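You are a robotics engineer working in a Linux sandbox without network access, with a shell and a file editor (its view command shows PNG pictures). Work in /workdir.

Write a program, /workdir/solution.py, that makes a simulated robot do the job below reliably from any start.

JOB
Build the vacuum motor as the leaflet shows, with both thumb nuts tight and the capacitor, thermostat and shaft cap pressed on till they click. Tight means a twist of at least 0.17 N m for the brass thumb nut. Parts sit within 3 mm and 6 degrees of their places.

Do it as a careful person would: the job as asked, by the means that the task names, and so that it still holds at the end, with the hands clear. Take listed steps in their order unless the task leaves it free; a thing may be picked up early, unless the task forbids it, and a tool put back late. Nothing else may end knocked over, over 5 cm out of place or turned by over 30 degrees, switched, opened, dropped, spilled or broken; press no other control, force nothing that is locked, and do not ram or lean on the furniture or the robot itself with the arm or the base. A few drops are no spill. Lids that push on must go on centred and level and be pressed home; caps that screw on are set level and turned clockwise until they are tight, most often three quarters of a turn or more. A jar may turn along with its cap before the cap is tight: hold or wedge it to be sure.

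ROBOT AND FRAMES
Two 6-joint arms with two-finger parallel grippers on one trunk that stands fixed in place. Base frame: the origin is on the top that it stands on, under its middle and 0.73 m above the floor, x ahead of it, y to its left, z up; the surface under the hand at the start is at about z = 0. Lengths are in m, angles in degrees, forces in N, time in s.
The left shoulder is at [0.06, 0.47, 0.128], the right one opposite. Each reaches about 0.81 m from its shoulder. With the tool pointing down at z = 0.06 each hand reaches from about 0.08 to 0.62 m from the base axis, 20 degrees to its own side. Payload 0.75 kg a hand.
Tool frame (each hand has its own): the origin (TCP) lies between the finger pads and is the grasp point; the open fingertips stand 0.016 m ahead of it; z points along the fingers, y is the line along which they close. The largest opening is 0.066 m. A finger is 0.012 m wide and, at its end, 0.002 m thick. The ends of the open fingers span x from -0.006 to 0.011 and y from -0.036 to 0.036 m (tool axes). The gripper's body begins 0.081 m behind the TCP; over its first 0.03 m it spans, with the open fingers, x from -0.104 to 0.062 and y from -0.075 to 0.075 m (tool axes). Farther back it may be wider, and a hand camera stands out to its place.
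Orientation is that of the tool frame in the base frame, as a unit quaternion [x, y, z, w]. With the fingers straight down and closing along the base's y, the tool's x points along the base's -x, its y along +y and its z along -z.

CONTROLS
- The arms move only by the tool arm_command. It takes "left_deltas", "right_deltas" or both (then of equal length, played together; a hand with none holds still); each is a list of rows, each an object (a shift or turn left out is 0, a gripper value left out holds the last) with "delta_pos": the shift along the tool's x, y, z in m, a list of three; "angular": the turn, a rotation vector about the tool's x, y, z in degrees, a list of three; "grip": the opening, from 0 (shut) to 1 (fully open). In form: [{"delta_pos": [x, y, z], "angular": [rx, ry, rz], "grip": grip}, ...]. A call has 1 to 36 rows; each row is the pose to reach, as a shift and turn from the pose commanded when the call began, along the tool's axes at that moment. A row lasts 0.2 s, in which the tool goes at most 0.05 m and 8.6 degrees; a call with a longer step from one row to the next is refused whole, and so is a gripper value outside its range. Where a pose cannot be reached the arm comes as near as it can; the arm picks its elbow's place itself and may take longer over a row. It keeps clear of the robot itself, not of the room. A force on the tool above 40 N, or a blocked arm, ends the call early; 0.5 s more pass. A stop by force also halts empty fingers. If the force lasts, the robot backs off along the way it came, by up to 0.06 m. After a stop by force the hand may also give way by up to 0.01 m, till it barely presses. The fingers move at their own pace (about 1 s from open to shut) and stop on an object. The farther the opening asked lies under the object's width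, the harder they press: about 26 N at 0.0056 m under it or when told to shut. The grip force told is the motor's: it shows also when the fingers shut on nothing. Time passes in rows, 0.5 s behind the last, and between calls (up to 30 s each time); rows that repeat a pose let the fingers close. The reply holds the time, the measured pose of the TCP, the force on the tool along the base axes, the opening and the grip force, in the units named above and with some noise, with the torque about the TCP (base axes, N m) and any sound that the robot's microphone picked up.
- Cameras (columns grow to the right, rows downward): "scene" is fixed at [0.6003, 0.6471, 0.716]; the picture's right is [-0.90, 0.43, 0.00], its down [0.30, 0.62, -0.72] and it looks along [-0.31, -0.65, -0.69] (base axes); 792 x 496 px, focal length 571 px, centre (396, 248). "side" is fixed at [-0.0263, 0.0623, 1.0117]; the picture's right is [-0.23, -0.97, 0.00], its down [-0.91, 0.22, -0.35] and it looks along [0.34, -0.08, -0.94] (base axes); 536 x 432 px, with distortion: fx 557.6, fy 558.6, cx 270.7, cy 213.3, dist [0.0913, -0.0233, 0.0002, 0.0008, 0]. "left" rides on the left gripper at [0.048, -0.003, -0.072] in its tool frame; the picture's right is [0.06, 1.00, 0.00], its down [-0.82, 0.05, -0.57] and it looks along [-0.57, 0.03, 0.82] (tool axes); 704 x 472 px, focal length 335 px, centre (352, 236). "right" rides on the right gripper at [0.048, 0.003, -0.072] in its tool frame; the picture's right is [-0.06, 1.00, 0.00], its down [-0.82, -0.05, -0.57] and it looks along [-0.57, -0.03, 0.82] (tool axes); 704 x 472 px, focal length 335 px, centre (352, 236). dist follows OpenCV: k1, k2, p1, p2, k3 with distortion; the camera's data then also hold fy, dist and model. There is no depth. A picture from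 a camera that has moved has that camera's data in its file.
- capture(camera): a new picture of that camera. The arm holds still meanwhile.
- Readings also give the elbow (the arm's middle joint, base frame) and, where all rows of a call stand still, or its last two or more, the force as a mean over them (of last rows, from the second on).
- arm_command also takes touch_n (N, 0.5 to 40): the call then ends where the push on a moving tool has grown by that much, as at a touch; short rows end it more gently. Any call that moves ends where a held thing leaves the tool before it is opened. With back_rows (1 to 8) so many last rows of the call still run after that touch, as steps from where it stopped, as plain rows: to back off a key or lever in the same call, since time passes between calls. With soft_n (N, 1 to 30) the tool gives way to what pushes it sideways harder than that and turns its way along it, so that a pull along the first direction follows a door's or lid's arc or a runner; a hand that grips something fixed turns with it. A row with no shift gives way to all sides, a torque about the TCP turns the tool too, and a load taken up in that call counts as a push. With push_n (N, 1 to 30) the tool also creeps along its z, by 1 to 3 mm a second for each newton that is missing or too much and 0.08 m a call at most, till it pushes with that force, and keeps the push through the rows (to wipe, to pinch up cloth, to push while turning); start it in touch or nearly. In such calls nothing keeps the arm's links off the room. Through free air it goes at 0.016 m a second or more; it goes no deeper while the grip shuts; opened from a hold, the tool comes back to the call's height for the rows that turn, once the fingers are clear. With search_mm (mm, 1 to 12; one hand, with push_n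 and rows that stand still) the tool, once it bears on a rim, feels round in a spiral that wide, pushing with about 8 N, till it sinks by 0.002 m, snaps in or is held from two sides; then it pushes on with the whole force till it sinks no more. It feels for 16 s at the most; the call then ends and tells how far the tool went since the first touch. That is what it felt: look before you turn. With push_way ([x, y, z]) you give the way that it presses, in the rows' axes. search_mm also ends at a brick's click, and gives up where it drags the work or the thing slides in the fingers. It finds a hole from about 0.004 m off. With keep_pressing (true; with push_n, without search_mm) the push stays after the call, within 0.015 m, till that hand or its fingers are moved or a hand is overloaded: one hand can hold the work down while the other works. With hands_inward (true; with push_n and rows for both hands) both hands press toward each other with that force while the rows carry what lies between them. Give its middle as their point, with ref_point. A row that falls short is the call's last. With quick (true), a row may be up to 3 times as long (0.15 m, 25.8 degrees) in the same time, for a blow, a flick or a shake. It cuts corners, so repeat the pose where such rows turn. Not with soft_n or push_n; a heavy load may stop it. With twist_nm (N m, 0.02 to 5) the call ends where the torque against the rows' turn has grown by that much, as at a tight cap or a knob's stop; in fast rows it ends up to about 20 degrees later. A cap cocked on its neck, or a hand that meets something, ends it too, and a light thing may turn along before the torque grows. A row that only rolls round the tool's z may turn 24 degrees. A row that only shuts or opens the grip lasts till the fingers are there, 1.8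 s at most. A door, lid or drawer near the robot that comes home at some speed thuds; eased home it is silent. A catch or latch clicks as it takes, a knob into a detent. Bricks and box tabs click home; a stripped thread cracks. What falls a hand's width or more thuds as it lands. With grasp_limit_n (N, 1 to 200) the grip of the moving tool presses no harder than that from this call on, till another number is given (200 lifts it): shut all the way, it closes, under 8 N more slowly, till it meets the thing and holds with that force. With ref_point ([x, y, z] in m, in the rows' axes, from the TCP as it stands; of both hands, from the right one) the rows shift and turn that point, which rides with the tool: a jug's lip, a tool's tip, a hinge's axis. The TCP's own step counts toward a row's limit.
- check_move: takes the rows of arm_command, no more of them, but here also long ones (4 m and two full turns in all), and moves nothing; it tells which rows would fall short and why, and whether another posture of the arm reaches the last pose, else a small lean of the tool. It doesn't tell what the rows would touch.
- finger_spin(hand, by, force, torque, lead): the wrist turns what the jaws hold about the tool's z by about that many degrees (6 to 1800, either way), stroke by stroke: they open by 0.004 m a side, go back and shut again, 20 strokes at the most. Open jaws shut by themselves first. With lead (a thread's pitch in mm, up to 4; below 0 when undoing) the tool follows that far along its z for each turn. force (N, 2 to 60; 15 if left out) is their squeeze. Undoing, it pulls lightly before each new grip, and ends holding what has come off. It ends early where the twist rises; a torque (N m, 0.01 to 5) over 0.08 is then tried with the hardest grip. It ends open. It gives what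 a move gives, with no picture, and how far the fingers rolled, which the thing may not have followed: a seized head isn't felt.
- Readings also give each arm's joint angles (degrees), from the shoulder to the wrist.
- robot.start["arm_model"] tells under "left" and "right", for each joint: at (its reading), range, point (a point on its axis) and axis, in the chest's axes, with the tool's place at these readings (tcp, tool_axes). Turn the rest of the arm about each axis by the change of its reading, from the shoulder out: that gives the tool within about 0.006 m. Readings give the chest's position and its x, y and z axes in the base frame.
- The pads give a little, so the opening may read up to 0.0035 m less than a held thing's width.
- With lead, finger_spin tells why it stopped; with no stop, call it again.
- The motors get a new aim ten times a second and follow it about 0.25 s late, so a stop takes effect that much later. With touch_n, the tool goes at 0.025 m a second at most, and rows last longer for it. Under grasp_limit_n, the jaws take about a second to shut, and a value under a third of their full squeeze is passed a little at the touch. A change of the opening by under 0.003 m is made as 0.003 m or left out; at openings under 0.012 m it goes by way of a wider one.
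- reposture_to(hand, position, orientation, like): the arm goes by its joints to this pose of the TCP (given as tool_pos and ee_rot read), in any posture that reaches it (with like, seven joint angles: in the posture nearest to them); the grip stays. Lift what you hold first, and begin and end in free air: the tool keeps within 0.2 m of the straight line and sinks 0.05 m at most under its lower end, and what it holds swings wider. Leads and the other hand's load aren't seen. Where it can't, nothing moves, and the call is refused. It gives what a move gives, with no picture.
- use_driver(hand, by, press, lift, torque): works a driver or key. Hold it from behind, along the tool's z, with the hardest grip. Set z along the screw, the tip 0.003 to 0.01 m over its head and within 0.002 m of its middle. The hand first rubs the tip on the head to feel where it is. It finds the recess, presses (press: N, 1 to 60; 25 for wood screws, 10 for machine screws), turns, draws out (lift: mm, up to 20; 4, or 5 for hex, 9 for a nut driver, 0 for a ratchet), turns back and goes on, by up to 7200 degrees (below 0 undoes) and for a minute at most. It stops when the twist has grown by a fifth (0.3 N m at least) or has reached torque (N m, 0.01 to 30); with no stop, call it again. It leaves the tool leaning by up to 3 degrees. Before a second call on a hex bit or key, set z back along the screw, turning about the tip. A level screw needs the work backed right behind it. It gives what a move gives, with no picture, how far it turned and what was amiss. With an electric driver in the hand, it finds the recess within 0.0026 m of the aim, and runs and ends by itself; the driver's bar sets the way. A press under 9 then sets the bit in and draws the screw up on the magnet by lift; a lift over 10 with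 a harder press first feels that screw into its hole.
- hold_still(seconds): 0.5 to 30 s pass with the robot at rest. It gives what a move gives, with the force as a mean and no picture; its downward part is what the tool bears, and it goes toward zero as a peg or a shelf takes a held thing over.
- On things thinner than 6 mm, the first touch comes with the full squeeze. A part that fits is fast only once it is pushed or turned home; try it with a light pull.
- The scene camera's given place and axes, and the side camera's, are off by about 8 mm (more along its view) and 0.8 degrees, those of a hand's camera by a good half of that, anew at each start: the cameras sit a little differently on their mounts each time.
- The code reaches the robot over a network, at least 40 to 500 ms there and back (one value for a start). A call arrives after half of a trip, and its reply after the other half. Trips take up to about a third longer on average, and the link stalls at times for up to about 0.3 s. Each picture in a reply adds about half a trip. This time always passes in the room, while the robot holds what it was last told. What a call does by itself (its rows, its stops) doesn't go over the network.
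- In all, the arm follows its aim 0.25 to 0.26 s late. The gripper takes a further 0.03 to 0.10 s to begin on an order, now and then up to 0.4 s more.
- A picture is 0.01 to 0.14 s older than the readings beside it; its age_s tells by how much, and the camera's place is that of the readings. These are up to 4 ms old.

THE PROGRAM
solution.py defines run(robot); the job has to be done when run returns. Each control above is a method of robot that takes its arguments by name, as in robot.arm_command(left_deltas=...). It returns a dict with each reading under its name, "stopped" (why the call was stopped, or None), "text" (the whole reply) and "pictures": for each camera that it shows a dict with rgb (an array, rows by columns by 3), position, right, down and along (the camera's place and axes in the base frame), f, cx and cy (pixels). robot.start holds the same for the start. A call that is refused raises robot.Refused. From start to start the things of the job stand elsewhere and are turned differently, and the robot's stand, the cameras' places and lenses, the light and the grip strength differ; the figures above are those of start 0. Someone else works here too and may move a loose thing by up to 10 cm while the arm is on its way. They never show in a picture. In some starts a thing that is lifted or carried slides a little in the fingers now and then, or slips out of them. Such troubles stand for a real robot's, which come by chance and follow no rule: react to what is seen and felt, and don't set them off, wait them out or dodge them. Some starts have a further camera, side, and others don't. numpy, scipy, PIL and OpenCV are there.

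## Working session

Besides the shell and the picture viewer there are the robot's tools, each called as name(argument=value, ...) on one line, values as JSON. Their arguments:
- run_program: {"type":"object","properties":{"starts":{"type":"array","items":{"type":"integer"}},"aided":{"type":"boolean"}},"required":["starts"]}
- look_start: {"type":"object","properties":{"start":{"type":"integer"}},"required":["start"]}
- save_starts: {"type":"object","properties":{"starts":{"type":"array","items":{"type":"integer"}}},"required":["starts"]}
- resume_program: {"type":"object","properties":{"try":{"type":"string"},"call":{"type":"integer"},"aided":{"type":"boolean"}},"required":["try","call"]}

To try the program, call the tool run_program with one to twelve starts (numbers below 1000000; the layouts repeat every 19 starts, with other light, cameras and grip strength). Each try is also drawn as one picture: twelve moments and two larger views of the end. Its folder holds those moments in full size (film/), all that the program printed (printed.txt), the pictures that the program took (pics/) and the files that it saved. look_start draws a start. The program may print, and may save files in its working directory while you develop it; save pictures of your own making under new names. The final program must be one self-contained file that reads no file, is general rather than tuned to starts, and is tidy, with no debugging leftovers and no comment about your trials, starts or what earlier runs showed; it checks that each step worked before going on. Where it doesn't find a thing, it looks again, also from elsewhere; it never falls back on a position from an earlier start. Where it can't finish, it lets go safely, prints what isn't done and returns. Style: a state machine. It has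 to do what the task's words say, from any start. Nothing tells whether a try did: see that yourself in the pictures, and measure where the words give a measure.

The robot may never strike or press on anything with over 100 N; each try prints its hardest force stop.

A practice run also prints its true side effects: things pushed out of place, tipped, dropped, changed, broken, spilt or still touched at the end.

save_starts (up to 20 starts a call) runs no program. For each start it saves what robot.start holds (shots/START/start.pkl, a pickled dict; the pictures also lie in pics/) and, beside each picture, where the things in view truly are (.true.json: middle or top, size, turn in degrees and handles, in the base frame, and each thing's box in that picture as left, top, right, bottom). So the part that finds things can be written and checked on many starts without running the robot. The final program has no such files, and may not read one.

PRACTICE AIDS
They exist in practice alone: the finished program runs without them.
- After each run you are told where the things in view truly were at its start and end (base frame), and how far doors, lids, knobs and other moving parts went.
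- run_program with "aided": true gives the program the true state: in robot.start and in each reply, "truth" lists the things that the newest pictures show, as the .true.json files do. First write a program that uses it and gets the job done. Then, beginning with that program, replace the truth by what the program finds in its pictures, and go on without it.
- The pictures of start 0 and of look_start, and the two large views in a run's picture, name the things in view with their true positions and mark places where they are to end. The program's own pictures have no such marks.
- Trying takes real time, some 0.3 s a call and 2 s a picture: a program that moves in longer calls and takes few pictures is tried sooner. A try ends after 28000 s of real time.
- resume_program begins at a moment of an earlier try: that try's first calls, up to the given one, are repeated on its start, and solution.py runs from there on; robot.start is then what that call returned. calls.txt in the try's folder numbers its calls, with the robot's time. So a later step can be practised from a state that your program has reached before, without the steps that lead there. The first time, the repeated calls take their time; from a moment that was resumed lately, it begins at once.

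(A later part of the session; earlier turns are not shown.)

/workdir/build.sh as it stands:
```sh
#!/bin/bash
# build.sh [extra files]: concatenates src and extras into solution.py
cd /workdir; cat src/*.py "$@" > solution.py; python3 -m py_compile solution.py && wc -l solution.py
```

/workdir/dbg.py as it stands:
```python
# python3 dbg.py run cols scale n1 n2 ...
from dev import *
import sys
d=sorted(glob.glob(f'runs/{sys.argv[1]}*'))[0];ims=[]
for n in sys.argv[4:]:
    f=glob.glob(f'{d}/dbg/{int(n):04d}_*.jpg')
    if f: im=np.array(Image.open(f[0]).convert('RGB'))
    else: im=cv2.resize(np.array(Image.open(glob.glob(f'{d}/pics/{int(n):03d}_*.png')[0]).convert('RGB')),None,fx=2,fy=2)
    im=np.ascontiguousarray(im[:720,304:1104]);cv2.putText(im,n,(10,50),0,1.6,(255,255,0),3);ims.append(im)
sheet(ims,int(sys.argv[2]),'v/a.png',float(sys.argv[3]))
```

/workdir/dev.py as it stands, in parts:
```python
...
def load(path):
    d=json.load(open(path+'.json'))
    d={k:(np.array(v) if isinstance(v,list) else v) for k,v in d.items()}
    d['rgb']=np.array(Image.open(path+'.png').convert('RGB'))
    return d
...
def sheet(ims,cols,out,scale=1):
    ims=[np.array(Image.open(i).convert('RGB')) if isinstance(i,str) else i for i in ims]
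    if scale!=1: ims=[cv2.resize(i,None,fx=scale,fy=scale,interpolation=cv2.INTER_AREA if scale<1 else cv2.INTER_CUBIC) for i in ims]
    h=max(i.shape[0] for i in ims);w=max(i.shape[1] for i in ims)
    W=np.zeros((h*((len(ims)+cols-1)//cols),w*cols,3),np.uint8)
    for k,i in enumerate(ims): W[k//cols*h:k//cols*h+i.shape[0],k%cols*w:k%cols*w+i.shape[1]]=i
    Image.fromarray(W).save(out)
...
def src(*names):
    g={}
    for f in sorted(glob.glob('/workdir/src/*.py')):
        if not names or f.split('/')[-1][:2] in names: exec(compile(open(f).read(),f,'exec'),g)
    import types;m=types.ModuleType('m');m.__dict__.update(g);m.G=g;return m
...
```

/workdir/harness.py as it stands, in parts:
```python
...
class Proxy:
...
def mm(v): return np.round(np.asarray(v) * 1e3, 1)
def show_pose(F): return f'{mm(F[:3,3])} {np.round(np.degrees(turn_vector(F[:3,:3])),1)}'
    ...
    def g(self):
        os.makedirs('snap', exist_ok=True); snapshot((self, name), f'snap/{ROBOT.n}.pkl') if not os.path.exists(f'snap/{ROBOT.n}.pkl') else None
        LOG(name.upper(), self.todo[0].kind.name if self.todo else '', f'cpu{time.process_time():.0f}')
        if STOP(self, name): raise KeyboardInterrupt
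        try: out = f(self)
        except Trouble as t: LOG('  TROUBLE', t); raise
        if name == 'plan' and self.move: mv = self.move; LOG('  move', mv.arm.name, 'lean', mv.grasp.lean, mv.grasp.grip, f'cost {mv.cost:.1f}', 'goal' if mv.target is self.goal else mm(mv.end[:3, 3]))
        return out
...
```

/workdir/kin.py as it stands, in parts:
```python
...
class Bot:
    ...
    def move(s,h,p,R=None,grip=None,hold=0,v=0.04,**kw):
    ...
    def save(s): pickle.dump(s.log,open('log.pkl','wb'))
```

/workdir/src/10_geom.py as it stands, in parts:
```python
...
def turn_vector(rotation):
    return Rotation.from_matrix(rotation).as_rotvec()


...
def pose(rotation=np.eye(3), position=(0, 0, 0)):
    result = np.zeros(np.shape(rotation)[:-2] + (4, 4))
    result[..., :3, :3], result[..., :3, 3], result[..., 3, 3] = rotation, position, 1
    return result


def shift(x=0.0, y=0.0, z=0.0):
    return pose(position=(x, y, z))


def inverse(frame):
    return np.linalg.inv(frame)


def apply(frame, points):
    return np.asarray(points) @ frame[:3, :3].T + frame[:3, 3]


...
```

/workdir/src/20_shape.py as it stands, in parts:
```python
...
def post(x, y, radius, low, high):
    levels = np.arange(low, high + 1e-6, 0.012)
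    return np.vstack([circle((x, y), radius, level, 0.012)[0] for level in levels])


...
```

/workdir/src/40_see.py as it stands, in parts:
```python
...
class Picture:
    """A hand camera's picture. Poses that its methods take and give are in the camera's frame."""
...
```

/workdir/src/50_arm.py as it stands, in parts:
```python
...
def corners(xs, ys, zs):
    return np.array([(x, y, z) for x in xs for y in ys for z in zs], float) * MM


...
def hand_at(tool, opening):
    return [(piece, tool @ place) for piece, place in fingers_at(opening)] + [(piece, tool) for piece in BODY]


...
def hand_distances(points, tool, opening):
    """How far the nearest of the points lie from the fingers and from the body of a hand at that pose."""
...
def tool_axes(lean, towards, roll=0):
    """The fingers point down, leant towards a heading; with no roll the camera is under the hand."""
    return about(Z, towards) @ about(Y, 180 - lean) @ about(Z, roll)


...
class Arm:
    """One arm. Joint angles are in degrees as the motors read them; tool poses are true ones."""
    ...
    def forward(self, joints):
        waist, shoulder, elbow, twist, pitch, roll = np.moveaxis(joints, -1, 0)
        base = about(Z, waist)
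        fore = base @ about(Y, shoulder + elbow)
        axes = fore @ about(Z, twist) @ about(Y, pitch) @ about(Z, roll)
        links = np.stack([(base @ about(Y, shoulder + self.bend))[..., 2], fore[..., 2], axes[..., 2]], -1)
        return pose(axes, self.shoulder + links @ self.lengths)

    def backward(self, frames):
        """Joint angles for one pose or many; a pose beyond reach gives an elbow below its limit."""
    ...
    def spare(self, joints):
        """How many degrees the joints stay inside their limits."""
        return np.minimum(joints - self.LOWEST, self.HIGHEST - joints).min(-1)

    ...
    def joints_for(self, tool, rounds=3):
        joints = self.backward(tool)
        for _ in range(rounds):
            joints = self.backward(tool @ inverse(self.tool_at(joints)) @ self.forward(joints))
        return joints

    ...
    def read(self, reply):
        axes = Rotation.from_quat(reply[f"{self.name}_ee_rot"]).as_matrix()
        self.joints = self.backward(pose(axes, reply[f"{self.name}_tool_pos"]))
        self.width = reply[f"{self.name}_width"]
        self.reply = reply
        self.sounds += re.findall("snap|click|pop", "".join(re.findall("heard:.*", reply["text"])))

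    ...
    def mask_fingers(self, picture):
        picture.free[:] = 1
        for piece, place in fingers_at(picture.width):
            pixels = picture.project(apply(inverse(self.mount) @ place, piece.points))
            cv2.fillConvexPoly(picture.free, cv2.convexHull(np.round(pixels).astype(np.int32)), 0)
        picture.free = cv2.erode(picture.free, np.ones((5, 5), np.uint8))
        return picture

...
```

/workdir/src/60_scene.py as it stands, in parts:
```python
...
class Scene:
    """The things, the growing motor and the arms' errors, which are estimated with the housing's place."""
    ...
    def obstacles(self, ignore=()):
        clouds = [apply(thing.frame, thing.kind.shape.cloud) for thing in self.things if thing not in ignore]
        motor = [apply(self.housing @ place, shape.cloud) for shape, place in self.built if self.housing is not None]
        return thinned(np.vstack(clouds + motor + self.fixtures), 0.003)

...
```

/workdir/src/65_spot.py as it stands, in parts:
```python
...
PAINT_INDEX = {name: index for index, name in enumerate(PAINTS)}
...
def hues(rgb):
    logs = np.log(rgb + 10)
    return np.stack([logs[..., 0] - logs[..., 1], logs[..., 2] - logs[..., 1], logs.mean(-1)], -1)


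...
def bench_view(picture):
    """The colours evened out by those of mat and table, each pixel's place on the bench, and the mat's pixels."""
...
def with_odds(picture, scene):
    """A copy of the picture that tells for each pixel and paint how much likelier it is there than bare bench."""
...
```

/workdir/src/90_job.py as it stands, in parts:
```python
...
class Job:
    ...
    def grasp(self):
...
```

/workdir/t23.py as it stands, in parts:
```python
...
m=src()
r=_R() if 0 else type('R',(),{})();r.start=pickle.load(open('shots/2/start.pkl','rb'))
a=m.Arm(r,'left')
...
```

```bash
cd /workdir && cat > lg.sh <<'EOF'
#!/bin/bash
# lg.sh run [pattern to exclude]
grep -v "${2:-zzzz}" $(ls -d /workdir/runs/$1*|head -1)/log.txt | sed 's/  */ /g;s/\[ /[/g;s/ \]/]/g' | cut -c1-210
EOF
chmod +x lg.sh; ./lg.sh 017
```

```text
64 0s CHOOSE thermostat cpu1
64 0s PLAN thermostat cpu1
64 0s move left lean 50 (0, 16, 90, 15.6) cost 3.9 [124. 0. 0.]
64 0s APPROACH thermostat cpu2
66 137s seen thermostat q1.59 at [185.9 253.7 5.8] was [185.9 253.5 7.] tilt 89
66 137s GRASP thermostat cpu3
67 140s glide l miss [0.3 -0.4 -0.6] [0.1 -0.2 0.3] F[0.4, -0.7, 3.7] M[0.24, 0.02, 0.02] w30.0 
68 142s glide l miss [-0.1 -0.5 -0.4] [-0. 0.2 -0.1] F[0.6, -1.8, 4.2] M[0.26, -0.04, -0.02] w30.0 
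69 143s glide l miss [-0.3 -0.3 2.5] [-0. 0.2 -0.1] F[0.6, -2.4, 11.8] M[0.2, 0.3, 0.23] w29.8 
72 149s glide l miss [-0.2 -0.9 -0.2] [-0.1 0.2 -0.3] F[-0.9, -0.5, -6.6] M[-0.25, -0.09, -0.1] w14.8 
73 149s fit l n1 0.65 shown 0.65 d [0.1 -0.4 -0.1]
73 149s PUT_DOWN thermostat cpu3
76 160s fit l n1 0.67 shown 0.63 d [-0. 0.3 -0.3]
77 162s glide l miss [-1.6 -1.2 1.1] [-0.1 0.3 0.3] F[-3.4, 7.6, 3.0] M[0.04, 0.25, -0.1] w14.8 
78 164s glide l miss [-0.5 -0.4 5.9] [-0.5 0.6 0.3] F[-3.2, 8.0, 15.0] M[0.02, -0.1, 0.0] w14.8 
81 169s glide l miss [-0.7 0.2 -1.4] [0.3 0.2 -0.1] F[-0.4, -1.4, -6.9] M[-0.12, -0.08, 0.23] w29.8 
81 169s PLAN thermostat cpu3
81 169s move left lean 10 (0, 16, 90, 15.6) cost 1.6 goal
81 169s APPROACH thermostat cpu3
83 177s seen thermostat q1.43 at [124.2 -2.2 10.1] was [124.2 -1.7 11.] tilt 0
83 177s GRASP thermostat cpu4
84 180s glide l miss [-1.2 0.7 -0.3] [-0.1 0.3 0.2] F[0.4, -1.5, 3.4] M[0.25, 0.17, 0.05] w29.8 
85 182s glide l miss [-0.2 1.2 -0.2] [0.2 -0.1 -0.2] F[-0.1, -0.9, 3.5] M[0.2, 0.08, 0.07] w29.8 
86 184s glide l miss [0.3 0.1 -1.5] [0.1 -0.2 -0.1] F[-0.7, -1.8, 3.4] M[0.25, 0.06, 0.04] w29.8 
89 189s glide l miss [-0.4 -0.4 -1.9] [0.2 0.2 -0.1] F[-0.1, -2.6, -6.2] M[-0.28, 0.05, 0.03] w14.4 
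90 189s fit l n1 0.73 shown 0.50 d [0. 1.4 -1.8]
90 189s BRING thermostat cpu4
93 205s INSERT thermostat cpu5
94 205s fit l n1 0.79 shown 0.59 d [-0. 0.6 0.3]
94 205s fit l n1 0.65 shown 0.50 d [-0. 0.1 -0.3]
95 205s fit r n1 0.69 shown 1.00 d [0. -0.1 0.2]
95 205s fit r n1 0.72 shown 1.00 d [1.2 1.7 -0.1]
95 205s WATCH [0.4 -1.5 16.9] [-0.7 -1.2 0.1] play [0. 0. 0.] [0. 0. 0.] held [-0.8 0. 3.] [-0. -1. -0.]
96 208s glide l miss [-0.1 1.3 0.8] [0.3 -0.3 -0.2] off [-0.3 1.3 10.8] [0.4 -0.2 -0.1] F[-4.5, 9.2, -1.1] M[-0.03, -0.14, -0.05] w14.4 
97 208s fit l n1 0.80 shown 0.58 d [0.1 0.4 -0.6]
97 208s fit l n1 0.64 shown 0.51 d [0. -0.1 0.3]
98 208s fit r n1 0.69 shown 1.00 d [0.1 0. 0.4]
98 208s fit r n1 0.76 shown 1.00 d [0.3 0.5 0.1]
98 208s WATCH [-0.6 1. 10.9] [0.5 -0.1 -0.1] play [0. 0. 0.] [0. 0. 0.] held [-1. 0. 3.3] [0.1 -1. -0.]
99 212s glide l miss [-0.7 0.9 -0.9] [0.3 -0. -0.1] off [-0.9 0.8 3.1] [0.3 0. -0.1] F[0.0, -0.6, 3.7] M[0.22, 0.06, 0.06] w14.4 
100 213s glide l miss [-0.1 -0.5 0.9] [-0.3 0.2 0.4] off [-0. -0.6 -3.1] [-0.3 0.2 0.2] F[-0.8, -0.9, 5.4] M[0.3, 0.05, 0.06] w14.4 
100 213s LOWER thermostat cpu6
101 215s glide l miss [0.1 0. 4.2] [-0.2 -0. 0.] off [0.1 -0.6 -3.3] [-0.2 -0.1 0.2] F[-1.9, 1.8, 9.2] M[0.24, 0.23, 0.05] w14.4 
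102 217s press 12 off [0.1 -0.7 -3.4] [-0.1 -0. 0.5] F[-1.4, 4.3, 10.8] M[-0.16, -0.09, -0.09] w14.4 
103 219s press 17 off [0.1 -0.1 -4.3] [-0.2 0.2 0.6] F[1.4, -2.7, 22.0] M[0.42, 0.2, 0.02] w14.4 
104 221s press 22 off [0.1 -0.1 -4.4] [-0.4 0.4 0.7] F[0.9, 0.7, 22.1] M[0.04, 0.09, -0.04] w14.4 
105 223s press 27 off [0.1 -0.1 -4.3] [-0.5 0.5 0.8] F[-0.8, 4.8, 25.4] M[-0.11, 0.0, -0.09] w14.4 
106 226s press 32 off [0. -0.1 -4.3] [-0.4 0.6 0.8] F[1.7, 1.7, 34.1] M[0.08, 0.24, 0.03] w14.4 
107 227s RELEASE thermostat cpu6
109 230s glide l miss [-0.9 -1.4 -2.1] [-0.2 0.3 -0.2] F[0.8, -2.4, -5.9] M[-0.19, -0.17, -0.07] w22.4 ['snap']
111 230s CHOOSE capacitor cpu6
111 230s PLAN capacitor cpu6
111 230s move left lean 50 (0, 17, 0, 20) cost 5.9 [136. -0. 0.]
111 230s APPROACH capacitor cpu7
114 245s seen capacitor q1.04 at [241.9 363.7 20.1] was [241.9 363.5 19.4] tilt 90
114 245s GRASP capacitor cpu8
115 248s glide l miss [-1.8 2.4 14.6] [-0.2 0.1 -0.4] F[0.4, 2.1, 4.3] M[-0.07, 0.13, -0.21] w34.0 
116 250s glide l miss [-4.4 -1.3 6.] [-0.2 0.9 -0.3] F[0.8, 0.7, 5.3] M[-0.12, 0.15, -0.21] w34.0 
117 251s glide l miss [-4.2 -1.3 12.8] [-0.2 1. -0.1] F[0.5, 1.6, 4.2] M[-0.1, 0.16, -0.22] w34.0 
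120 256s glide l miss [-2.4 -0.6 -0.] [0. 0.3 0.3] F[1.3, -1.8, -8.2] M[0.06, -0.15, 0.2] w0.0 
121 256s fit l n1 0.03 shown 0.45 d [0. -0.3 -0.1]
121 256s TROUBLE the part is not in the fingers
121 256s Traceback (most recent call last):
 File "solution.py", line 1939, in run
 job.run(getattr(job, state))
 ~~~~~~~^^^^^^^^^^^^^^^^^^^^^
 File "solution.py", line 1632, in run
 state = state()
 File "solution.py", line 1907, in g
 try: out = f(self)
 ~^^^^^^
 File "solution.py", line 1739, in grasp
 raise Trouble("the part is not in the fingers")
<run_path>.Trouble: the part is not in the fingers
```

```bash
cd /workdir && sed -n '112,121p' runs/017_start2/calls.txt | cut -c1-300; ls runs/017_start2/dbg runs/017_start2/pics | head -60; python3 dbg.py 017 2 0.8 97 98 114 121
```

```text
112 237.6 s arm_command
113 245.0 s arm_command
114 245.5 s capture
115 247.8 s arm_command
116 249.9 s arm_command
117 251.1 s arm_command
118 252.3 s arm_command
119 253.9 s arm_command
120 256.0 s arm_command
121 256.5 s capture
runs/017_start2/dbg:
0066_left.jpg
0073_left.jpg
0076_left.jpg
0083_left.jpg
0090_left.jpg
0094_left.jpg
0095_right.jpg
0097_left.jpg
0098_right.jpg
0114_left.jpg
0121_left.jpg

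runs/017_start2/pics:
087_left.json
087_left.png
096_left.json
096_left.png
100_left.json
100_left.png
109_left.json
109_left.png
117_left.json
117_left.png
122_left.json
122_left.png
123_right.json
123_right.png
125_left.json
125_left.png
126_right.json
126_right.png
140_left.json
140_left.png
141_right.json
141_right.png
145_left.json
145_left.png
153_left.json
153_left.png
```

View /workdir/v/a.png

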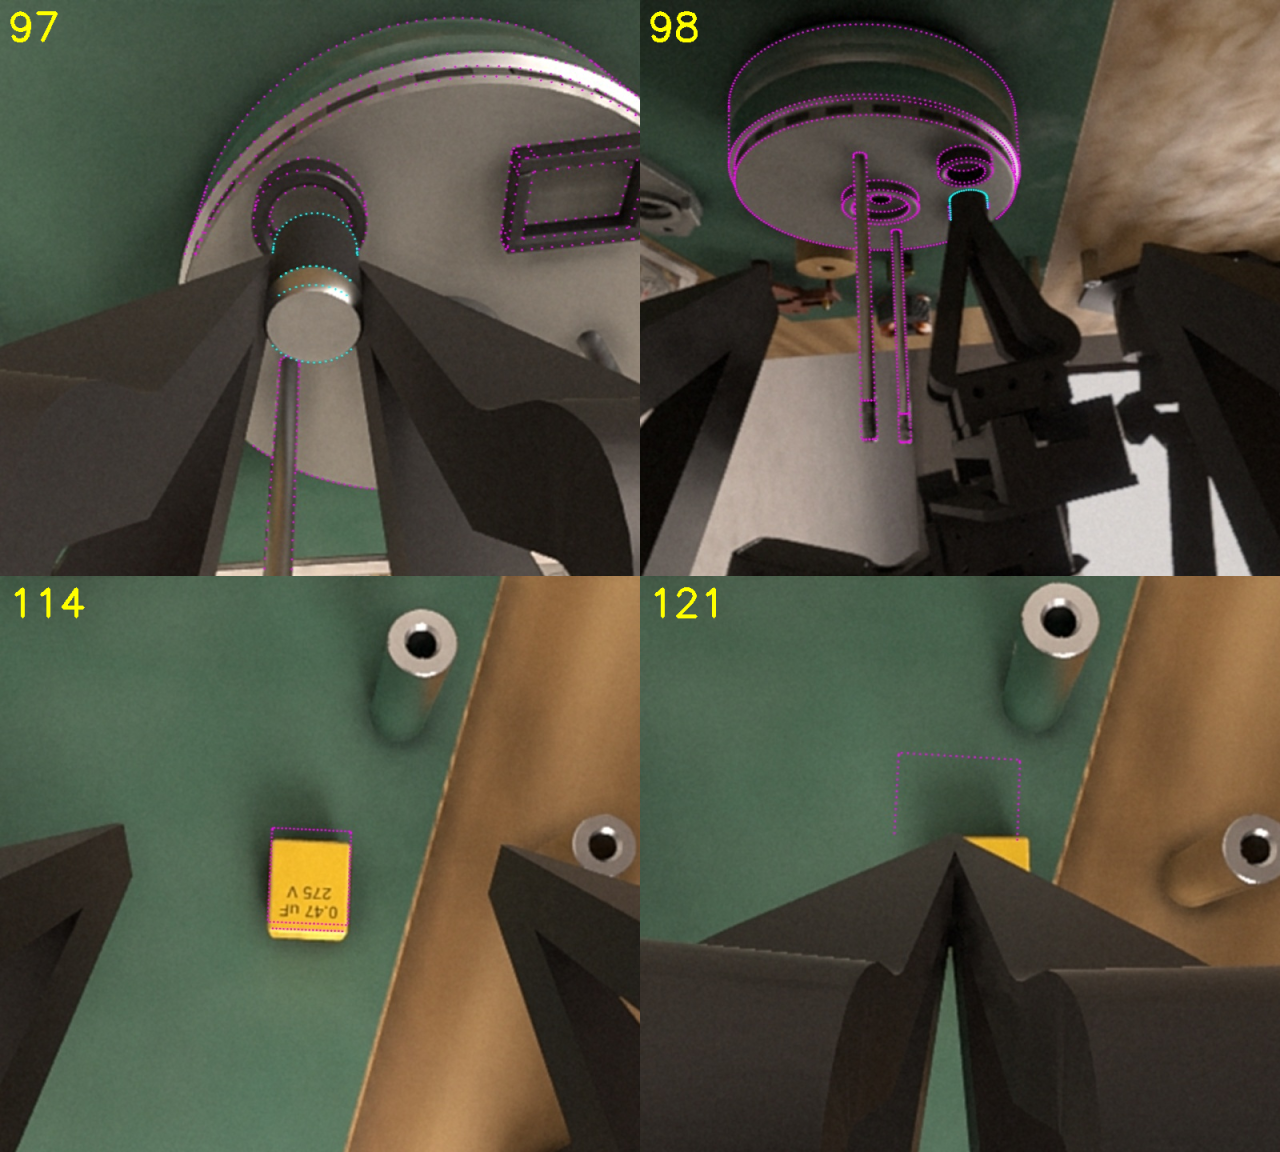

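```bash
cd /workdir && cat > off.py <<'EOF'
"offline: load src+harness, restore a snapshot"
from dev import *
import sys,types
def boot(run,n):
    mod=types.ModuleType('sol');sys.modules['sol']=mod;g=mod.__dict__
    for f in sorted(glob.glob('/workdir/src/*.py'))+['/workdir/harness.py']: exec(compile(open(f).read(),f,'exec'),g)
    g['LOG']=lambda *a:print(*a)
    g['ROBOT']=types.SimpleNamespace(n=0,t=0)
    d=sorted(glob.glob(f'/workdir/runs/{run}*'))[0]
    job,state=g['unsnap'](f'{d}/snap/{n}.pkl',None);g['JOB']=job
    return mod,job,d
def picture(m,job,d,name,width=None):
    f=glob.glob(f'{d}/pics/{name}*.png')[0][:-4];a=job.arms['right' in f.split('/')[-1]]
    p=m.Picture(load(f),a);p.joints=a.backward(p.read@m.inverse(a.nominal_mount));p.width=width or a.width
    return a.mask_fingers(p)
EOF
cat > t24.py <<'EOF'
from off import *
m,job,d=boot('017',114)
a=job.move.arm;mv=job.move
print(a.joints,a.sag,a.aim)
for h in(.045,.025,0): print(a.joints_for(m.shift(z=h)@mv.start@mv.grasp.frame))
print(a.reply['text'])
p=picture(m,job,d,'145');v=m.with_odds(p,job.scene)
print(p.rgb[160:200:8,345:355:5],m.hues(m.bench_view(p)[0][170,350]).round(2).tolist(),v.odds[170,350])
Image.fromarray(np.hstack([p.rgb,np.dstack([((v.odds[...,m.PAINT_INDEX['yellow']]+3)*42).astype(np.uint8)]*3)])).save('v/a.png')
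EOF
python3 t24.py; cat runs/017_start2/pics/153_left.json | head -c 900
```

```text
[ 12.8 -25.2 156.5 -45.1  59.9 -61.6] [ 0.  -0.  -0.4 -0.3  0.1 -0. ] [ 12.8 -25.3 156.3 -45.5  59.6 -61.7]
[ 11.4 -24.4 156.4 -45.5  58.7 -62.5]
[ 11.4 -19.6 158.3 -48.9  54.4 -56.3]
[ 11.4 -12.5 160.3 -54.8  49.1 -46.8]
t: 245.0
left_tool_pos: [0.2315, 0.384, 0.0695]
left_ee_rot: [0.734, -0.598, 0.246, 0.208]
left_contact_force: [3.2, 0.3, 1.8]
left_moment: [-0.05, 0.16, -0.27]
left_width: 0.066
left_finger_force: 0.0
left_joint angles: [-12.9, -25.0, 0.0, 156.2, 45.0, 59.9, 61.6]
left_elbow: [-0.0109, 0.454, 0.425]
right_tool_pos: [0.2513, -0.4222, 0.2534]
right_ee_rot: [-0.009, 1.0, -0.011, 0.012]
right_contact_force: [1.0, 1.2, -2.9]
right_moment: [0.09, -0.12, 0.05]
right_width: 0.066
right_finger_force: 0.1
right_joint angles: [15.6, -31.1, 0.0, 113.9, -1.6, 96.2, 14.4]
right_elbow: [-0.0401, -0.498, 0.4159]
left joints allow a turn about the tool's z of: [230.0, -10.0]
chest position: [-0.0002, -0.0, 0.1282]
chest axes: [[1.0, 0.0, 0.0], [0.0, 1.0, 0.0], [0.0, 0.0, 1.0]]
[[[ 45  56  42]
  [ 45  59  43]]

 [[248 192  49]
  [244 188  49]]

 [[244 188  43]
  [245 190  44]]

 [[247 192  43]
  [245 190  44]]

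 [[245 192  50]
  [246 191  45]]] [0.19, -1.25, 4.8] [-0.9 -0.9 -0.9 -0.9 -0.9 -0.9 -0.9 -0.9 -0.9 -0.9 -0.9  3.  -0.9]
{"position": [0.232, 0.3856, 0.1426], "right": [-0.9661, -0.2505, 0.0631], "down": [-0.2534, 0.9664, -0.043], "along": [-0.0503, -0.0575, -0.9971], "f": 334.9, "cx": 352.0, "cy": 236.0, "age_s": 0.039}
```

View /workdir/v/a.png

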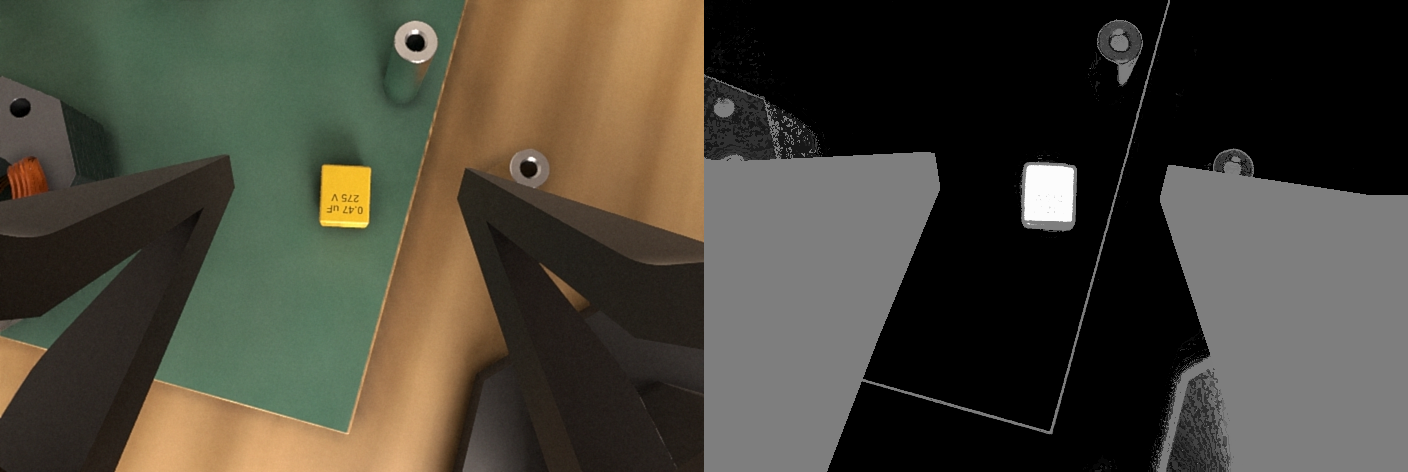

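```bash
cd /workdir && cat > exp.py <<'EOF'
def run(robot):
    arms=[Arm(robot,n) for n in('left','right')];rng=np.random.default_rng(0);D=[]
    a=arms[0];back=inverse(a.forward(a.joints));shown=0
    while len(D)<700:
        p=np.array([rng.uniform(.08,.36),rng.uniform(.15,.5),rng.uniform(.015,.12)])
        T=pose(tool_axes(rng.uniform(-58,58),rng.uniform(-90,90)),p)
        q=a.backward(T)
        if a.spare(q)<1 or q[2]<125: continue
        hub=np.r_[q[0],-22,100,q[3]/2,85,q[5]]
        rows=[]
        for k in (a.joints+(hub-a.joints)/2,hub,(hub+q)/2,q):
            s=back@a.forward(k);rows.append({'delta_pos':s[:3,3].tolist(),'angular':np.degrees(turn_vector(s[:3,:3])).tolist()})
        try: t=robot.check_move(left_deltas=rows)['text']
        except robot.Refused as e: t='REF'+str(e)
        D.append((q,T,t))
    import pickle;pickle.dump(D,open('chk.pkl','wb'))
EOF
./build.sh exp.py
```

```text
1849 solution.py
```

run_program(starts=[2])

```text
start 2: the program ran to its end; ended at 328 s after 700 calls; force stops 0; side effects: none; picture: runs/018_start2/film.png
truly, at the start (base frame, m): motor housing middle [0.318, 0.085, 0.092], turned -90.0 degrees; ball bearing middle [0.28, 0.214, 0.018], turned -18.0 degrees; ball bearing middle [0.374, -0.283, 0.018], turned 163.0 degrees; long steel spacer middle [0.175, 0.339, 0.016], turned -57.0 degrees; short nylon spacer middle [0.258, -0.179, 0.022], turned 114.0 degrees; long steel spacer middle [0.233, 0.31, 0.028], turned 87.0 degrees; short nylon spacer middle [0.398, -0.225, 0.022], turned 7.0 degrees; field coil middle [0.365, 0.412, 0.03], turned -96.0 degrees; armature middle [0.359, -0.046, 0.031], turned -71.0 degrees; brush plate middle [0.458, 0.3, 0.029], turned -90.0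 degrees; carbon brush middle [0.345, 0.279, 0.021], turned -30.0 degrees; carbon brush middle [0.428, -0.134, 0.021], turned -139.0 degrees; end bracket middle [0.471, 0.138, 0.019], turned -107.0 degrees; cooling fan middle [0.331, -0.159, 0.024], turned 30.0 degrees; brass thumb nut middle [0.225, -0.065, 0.023], turned -51.0 degrees; brass thumb nut middle [0.484, -0.182, 0.023], turned 90.0 degrees
truly, at the end (base frame, m): motor housing middle [0.318, 0.085, 0.092], turned -90.0 degrees; ball bearing middle [0.28, 0.214, 0.018], turned -18.0 degrees; ball bearing middle [0.374, -0.283, 0.018], turned 163.0 degrees; long steel spacer middle [0.175, 0.339, 0.016], turned -57.0 degrees; short nylon spacer middle [0.258, -0.179, 0.022], turned 114.0 degrees; long steel spacer middle [0.233, 0.31, 0.028], turned 87.0 degrees; short nylon spacer middle [0.398, -0.225, 0.022], turned 7.0 degrees; field coil middle [0.365, 0.412, 0.03], turned -96.0 degrees; armature middle [0.359, -0.046, 0.031], turned -71.0 degrees; brush plate middle [0.458, 0.3, 0.029], turned -90.0 degrees; carbon brush middle [0.345, 0.279, 0.021], turned -30.0 degrees; carbon brush middle [0.428, -0.134, 0.021], turned -139.0 degrees; end bracket middle [0.471, 0.138, 0.019], turned -107.0 degrees; cooling fan middle [0.331, -0.159, 0.024], turned 30.0 degrees; brass thumb nut middle [0.225, -0.065, 0.023], turned -51.0 degrees; brass thumb nut middle [0.484, -0.182, 0.023], turned 90.0 degrees
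```

```bash
cd /workdir && cat > t25.py <<'EOF'
from dev import *
import re,collections
m=src();r=type('R',(),{})();r.start=pickle.load(open('shots/2/start.pkl','rb'));a=m.Arm(r,'left')
D=pickle.load(open('runs/018_start2/chk.pkl','rb'))
C=collections.Counter(re.sub(r'-?[\d.]+','#',t)[:260] for q,T,t in D)
for k,v in C.most_common(6): print(v,repr(k))
bad=np.array([bool(re.search(r'row 4|rows.*4',t)) for q,T,t in D]);print(bad.sum())
Q=np.array([d[0] for d in D])
np.set_printoptions(precision=0)
for lo in range(125,170,5):
    s=(Q[:,2]>=lo)&(Q[:,2]<lo+5);print(lo,s.sum(),bad[s].sum())
for (q,T,t),b in sorted(zip(D,bad),key=lambda x:x[0][0][2]):
    if b and q[2]<157:
        w=T[:3,3]-a.lengths[2]*T[:3,2]-a.shoulder
        print(q,(T[:3,3]-a.shoulder)*1e3,'wrist r,z',round(np.hypot(*w[:2])*1e3),round(w[2]*1e3),t[:0])
EOF
python3 t25.py | head -70
```

```text
534 'every row is in reach'
124 "left hand would fall short: row # (row #: the arm would meet the robot's body; short by # m and # degrees; no clear posture reaches the last pose from here)"
35 "left hand would fall short: row # (row #: the arm would meet the robot's body; short by # m and # degrees; no clear posture reaches the last pose from here; it does with the tool turned by [#, #, #] degrees about the base axes)"
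7 'left hand would fall short: row #, # (row #: joint # at its end (# is at the shoulder); short by # m and # degrees; another posture of the arm reaches the last pose)'
159
125 87 0
130 93 1
135 93 2
140 99 6
145 92 23
150 94 42
155 66 42
160 59 30
165 17 13
[-20.   9. 133.  -3.  95.  -3.] [112. -54. -57.] wrist r,z 290 52 
[ -5.   2. 138.   5.  88.   4.] [115.   7. -66.] wrist r,z 262 68 
[-33.  15. 138.  -4.  81.  -2.] [  82.  -67. -109.] wrist r,z 269 4 
[ 29.  -5. 140. -13.  80. -15.] [137.  26. -69.] wrist r,z 244 91 
[-17.   9. 141. -22.  81. -14.] [  88. -105.  -92.] wrist r,z 256 27 
[-80.  12. 142.   5.  78.   3.] [  33.  -90. -112.] wrist r,z 251 11 
[ 26.  -3. 144.  -9.  75. -10.] [120.  24. -90.] wrist r,z 232 71 
[-16. -25. 144.   5.  78.  15.] [128. -17. -40.] wrist r,z 189 149 
[ -65.  -26.  145.   13.   76. -143.] [  98. -105.  -37.] wrist r,z 186 151 
[ -90.  -30.  145.   13.   83. -146.] [  47. -113.  -23.] wrist r,z 173 162 
[ -2.   4. 145.   7.  84.   4.] [ 76.  20. -81.] wrist r,z 233 39 
[-35. -10. 145.  25.  80.  27.] [142.   5. -57.] wrist r,z 217 92 
[ 37.  -3. 146. -23.  85. -18.] [120.  -6. -60.] wrist r,z 226 65 
[-20.  12. 146.  10.  79.   5.] [  77.    8. -103.] wrist r,z 234 4 
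[ 57.   0. 146. -35.  82. 157.] [155.  28. -61.] wrist r,z 228 51 
[  5.  -3. 147. -26.  72. -23.] [126. -72. -89.] wrist r,z 220 61 
[ -98.  -10.  147.   25.   93. -159.] [ 73. -84. -30.] wrist r,z 211 87 
[  9. -23. 147.  -6.  89. -10.] [ 80. -11. -35.] wrist r,z 187 130 
[-26.   7. 147.   6.  83.   3.] [ 61.  -7. -86.] wrist r,z 226 20 
[ 41.  -8. 147. -17.  75. -18.] [116.  28. -80.] wrist r,z 213 80 
[ 53. -18. 147. -12.  94. -13.] [ 70.  25. -28.] wrist r,z 196 114 
[-26.  -2. 148.   9.  78.   7.] [ 88.  -9. -89.] wrist r,z 217 55 
[-36. -22. 148. -12.  87. -17.] [ 39. -80. -39.] wrist r,z 186 124 
[  9. -23. 148.  -5.  78.  -9.] [104.  -0. -57.] wrist r,z 184 125 
[-38. -33. 148. -13.  86. -28.] [ 41. -88. -26.] wrist r,z 159 155 
[-62. -34. 149.   4.  96.   6.] [ 36. -40. -13.] wrist r,z 155 157 
[-51. -37. 149. -11.  80. -39.] [  38. -104.  -27.] wrist r,z 145 165 
[-20.  -6. 149. -13.  84. -11.] [ 45. -65. -66.] wrist r,z 207 66 
[ -92.  -14.  149.   13.   66. -156.] [  37. -129.  -90.] wrist r,z 196 94 
[ -9. -30. 149.  12.  76.  32.] [114.  23. -47.] wrist r,z 163 141 
[ 22. -36. 150.  -3.  97.  -6.] [ 43.   5. -14.] wrist r,z 145 157 
[ 12. -11. 150.  -7.  68. -10.] [110.  -1. -97.] wrist r,z 198 80 
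[-21.  -5. 150. -22.  72. -19.] [  64. -100.  -92.] wrist r,z 205 59 
[ 27. -28. 150. -20.  83. -34.] [108. -21. -38.] wrist r,z 166 133 
[-101.   -9.  150.   26.   68. -152.] [  55. -130.  -91.] wrist r,z 199 73 
[-20. -23. 151. -31.  72. -47.] [  83. -133.  -50.] wrist r,z 175 116 
[-19. -22. 151. -15.  66. -38.] [108. -87. -75.] wrist r,z 176 114 
[ 20. -34. 151. -11. 101. -15.] [ 40. -25.  -9.] wrist r,z 150 145 
[ 18. -15. 151. -22.  65. -34.] [140. -26. -90.] wrist r,z 187 87 
[ -83.  -29.  152.   15.   86. -155.] [ 61. -61. -40.] wrist r,z 159 130 
[ 28.  -8. 152. -37.  67. -32.] [159. -40. -85.] wrist r,z 195 64 
[-28. -11. 152. -13.  62. -21.] [  85.  -91. -107.] wrist r,z 190 75 
[  8. -31. 152. -18.  74. -45.] [116. -43. -50.] wrist r,z 153 135 
[ -84.  -21.  152.   35.   70. -133.] [ 121. -115.  -55.] wrist r,z 175 105 
[ -1. -46. 152. -11.  82. -55.] [ 88. -39. -25.] wrist r,z 113 170 
[-67. -26. 152.   9.  87.  13.] [ 51. -39. -45.] wrist r,z 164 120 
[-46. -19. 152. -15.  57. -45.] [  70. -135.  -95.] wrist r,z 176 98 
[-24.  -5. 152.  15.  67.  13.] [  97.    8. -110.] wrist r,z 195 50 
[-31. -37. 153.   1.  65. -87.] [118. -68. -53.] wrist r,z 136 147 
[-66. -45. 153.  10.  98.  21.] [ 43. -14. -14.] wrist r,z 116 163 
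[-20.  -9. 153. -22.  84. -16.] [ 21. -86. -62.] wrist r,z 188 61 
[ -7. -31. 153. -10.  87. -17.] [ 50. -41. -44.] wrist r,z 150 129 
[-61. -24. 153.  -1.  64.  -2.] [  55. -104.  -85.] wrist r,z 164 110 
[-102.   -8.  153.   24.   79. -162.] [ 66. -79. -76.] wrist r,z 188 58 
[-14. -31. 153.  -0.  81.  -0.] [ 69. -18. -56.] wrist r,z 150 127 
[ -29.  -55.  154.   13.   85. -104.] [ 88.   3. -18.] wrist r,z 85 176 
```

```bash
cd /workdir && cat > t25.py <<'EOF'
from dev import *
import re,collections
m=src();r=type('R',(),{})();r.start=pickle.load(open('shots/2/start.pkl','rb'));a=m.Arm(r,'left');b=m.Arm(r,'right');sc=m.Scene([a,b])
D=pickle.load(open('runs/018_start2/chk.pkl','rb'))
bad=np.array([bool(re.search(r'row 4|rows.*4',t)) for q,T,t in D]);ob=sc.obstacles()
c=np.array([min(m.hand_distances(ob,T,.066)) for q,T,t in D]);Q=np.array([d[0] for d in D])
for lo in np.arange(-.01,.045,.005):
    s=(c>=lo)&(c<lo+.005);print(round(lo,3),s.sum(),bad[s].sum())
np.set_printoptions(precision=0)
R=[]
for (q,T,t),k,cc in zip(D,bad,c):
    P=np.vstack([m.apply(T@pl,h.cloud) for h,pl in m.hand_at(np.eye(4),.066)]+[m.apply(T,m.post(0,0,.03,-.28,-.2))])-a.shoulder
    R.append(np.hypot(P[:,0],P[:,1])[P[:,2]<.06].min())
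    if k and cc>.006: print(q,(T[:3,3]-a.shoulder)*1e3,round(cc*1e3),round(R[-1]*1e3),t[-150:-60])
R=np.array(R)
for lo in np.arange(.04,.16,.01):
    s=(R>=lo)&(R<lo+.01);print(round(lo,3),s.sum(),bad[s].sum())
EOF
python3 t25.py | head -70
```

```text
-0.01 44 34
-0.005 20 13
0.0 40 23
0.005 23 7
0.01 23 4
0.015 21 4
0.02 20 0
0.025 13 1
0.03 20 0
0.035 16 0
0.04 385 0
[ 29.  -5. 140. -13.  80. -15.] [137.  26. -69.] 18 107 uld fall short: row 4 (row 4: the arm would meet the robot's body; short by 0.017 m and 3.
[ 12. -11. 150.  -7.  68. -10.] [110.  -1. -97.] 7 85 uld fall short: row 4 (row 4: the arm would meet the robot's body; short by 0.039 m and 5.
[ 28.  -8. 152. -37.  67. -32.] [159. -40. -85.] 10 85 2 m and 2.0 degrees; no clear posture reaches the last pose from here; it does with the to
[-13.  -3. 154. -47.  57. -33.] [ 112. -153. -110.] 8 101 1 m and 4.0 degrees; no clear posture reaches the last pose from here; it does with the to
[-75. -24. 155.   8.  47. -72.] [  65. -155.  -96.] 9 83 005 m and 0.0 degrees; no clear posture reaches the last pose from here; it does with the 
[-20.   9. 133.  -3.  95.  -3.] [112. -54. -57.] 27 105 uld fall short: row 4 (row 4: the arm would meet the robot's body; short by 0.007 m and 2.
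[ -5.   2. 138.   5.  88.   4.] [115.   7. -66.] 19 95 uld fall short: row 4 (row 4: the arm would meet the robot's body; short by 0.022 m and 5.
[ -65.  -26.  145.   13.   76. -143.] [  98. -105.  -37.] 13 89 04 m and 1.0 degrees; no clear posture reaches the last pose from here; it does with the t
[ 16. -22. 162. -40.  38. 102.] [ 180.  -30. -111.] 7 81 1 m and 1.0 degrees; no clear posture reaches the last pose from here; it does with the to
[ -84.  -21.  152.   35.   70. -133.] [ 121. -115.  -55.] 7 82 03 m and 0.0 degrees; no clear posture reaches the last pose from here; it does with the t
[-35. -10. 145.  25.  80.  27.] [142.   5. -57.] 11 88 uld fall short: row 4 (row 4: the arm would meet the robot's body; short by 0.014 m and 3.
[ 26.  -3. 144.  -9.  75. -10.] [120.  24. -90.] 7 94 uld fall short: row 4 (row 4: the arm would meet the robot's body; short by 0.033 m and 5.
[-16. -25. 144.   5.  78.  15.] [128. -17. -40.] 11 90 2 m and 1.0 degrees; no clear posture reaches the last pose from here; it does with the to
[ 57.   0. 146. -35.  82. 157.] [155.  28. -61.] 16 95 8 m and 4.0 degrees; no clear posture reaches the last pose from here; it does with the to
[-115.   -9.  157.   53.   57. -141.] [  61. -186.  -94.] 16 91 007 m and 1.0 degrees; no clear posture reaches the last pose from here; it does with the 
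0.04 19 14
0.05 18 11
0.06 23 11
0.07 37 18
0.08 31 12
0.09 25 7
0.1 31 3
0.11 33 0
0.12 40 0
0.13 50 0
0.14 38 0
0.15 46 0
```

```bash
cd /workdir && cat > t24.py <<'EOF'
from off import *
for run,n,z in(('015',92,-5.6),('017',100,-4.3)):
    m,job,d=boot(run,n);c=job.carry
    print(m.show_pose(c.grasp.frame@c.held),c.grasp.lean)
    T=m.shift(z=(5.5+z)*1e-3)@m.inverse(c.held)
    print('tips above deck',m.mm(m.apply(T,m.corners((-2.5,7.5,-6,11),(8,),(16,))))[:,2], 'mount',m.show_pose(m.inverse(c.arm.nominal_mount)@c.arm.mount))
EOF
python3 t24.py; python3 - <<'EOF'
from dev import *
a=np.array(Image.open('/workdir/runs/017_start2/pics/141_right.png').convert('RGB'));b=np.array(Image.open('/workdir/runs/017_start2/pics/126_right.png').convert('RGB'))
sheet([a[40:220,300:480],b[40:220,300:480]],2,'/workdir/v/a.png',3.5)
EOF
```

```text
[-0.1  0.   0.7] [ 0.1 -0.5 -0. ] 10
tips above deck [11.   9.4 11.6  8.8] mount [1.7 3.2 1.9] [-0.2  0.2  0.2]
[-1.   0.   3.3] [ 0.1 -1.  -0. ] 10
tips above deck [ 9.7  8.2 10.3  7.6] mount [1.7 3.2 1.9] [-0.2  0.2  0.2]
```

View /workdir/v/a.png

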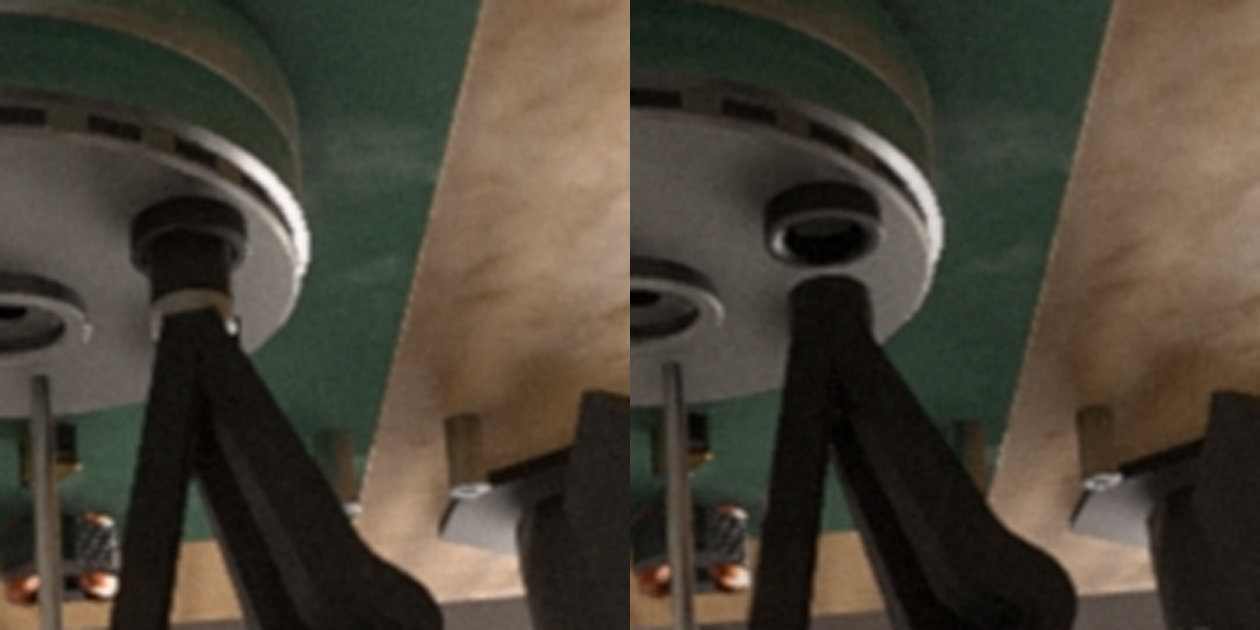

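```bash
cd /workdir && cat > t24.py <<'EOF'
from dev import *
m=src();np.set_printoptions(precision=1)
A=[]
for d in sorted(glob.glob('runs/00[789]*')):
    S=pickle.load(open(d+'/log.pkl','rb'))
    A.append([np.r_[(mo[:3,3]-no[:3,3])*1e3,e[12:15]] for e,mo,no in S['arms']])
A=np.array(A);print(A.reshape(len(A),-1));print(A.mean(0),A.std(0))
EOF
python3 t24.py
```

```text
[[ -3.3  -1.2  -4.4   0.5  -0.4  -0.2  -6.2  -2.5   1.4   0.9  -0.3  -0.1]
 [  3.4   5.1  -4.6   0.9  -0.1  -0.2  -6.1  -0.8   1.    1.4   0.1   0.2]
 [  1.6   3.5   2.2   0.7  -0.5  -0.   -3.4  -3.    0.8   1.2   0.    0.2]
 [ -3.6   1.9  -0.7   1.3  -0.4  -0.3  -3.6   0.6  -1.    0.8  -0.1  -0.1]
 [ -8.3   0.1   2.7   1.5   0.    0.   -5.9  -2.2  11.4   1.1   0.1   0.1]
 [  0.1   2.9  -9.3   1.4  -0.2  -0.1   3.8   2.3   1.9   1.1   0.3  -0.1]
 [ -1.2   3.3   3.7   0.9  -0.5  -0.3  -2.4   2.    1.1   1.1   0.3  -0.3]
 [ -2.3  -1.5   6.2   1.4  -0.1  -0.   -5.1   0.3   1.2   1.5   0.1  -0.3]
 [  9.1  -3.5 -14.9   1.3   0.6  -0.1   0.   -5.3  -3.3   1.1  -0.2  -0. ]
 [ -7.2  -0.5   8.6   2.2  -0.4   0.1   3.8   1.   -4.3   0.8  -0.1   0. ]
 [ -0.3  -2.6  -1.4   0.5  -0.5  -0.2  -7.8  -5.1   4.5   1.4  -0.3   0. ]
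 [ -5.1  -0.1   6.    0.5  -1.    0.1   6.3  -3.6  -8.2   1.2  -0.1   0.2]
 [ -1.4   3.1   0.4   1.3   0.1   0.4  -1.5  -1.   -6.4   1.1  -0.    0.1]
 [  0.2  -0.1  -1.1   1.1  -0.7   0.   -1.6  -1.7   0.6   0.9   0.1   0. ]
 [ -5.9  -0.    8.4   1.4   0.1   0.1  -2.8   5.4  -0.9   0.4   0.1   0.2]
 [ -5.7  -3.4   3.1   0.5  -0.2   0.1  -2.7  -1.6   8.2   1.    0.1   0.2]
 [  3.8  -3.6  -3.7   0.7   0.4  -0.2  -7.1   0.5   3.8   0.6  -0.    0.1]
 [ -1.4   3.2  -3.1   1.9   0.3   0.2   1.5   2.4  -2.7   0.9   0.2   0.4]
 [  6.5  -3.8 -15.4   0.5  -0.5   0.1  -2.1   1.8  -0.4   1.   -0.1   0. ]]
[[-1.1  0.2 -0.9  1.1 -0.2 -0. ]
 [-2.3 -0.6  0.5  1.   0.   0. ]] [[4.5 2.7 6.7 0.5 0.4 0.2]
 [3.8 2.7 4.5 0.3 0.2 0.2]]
```

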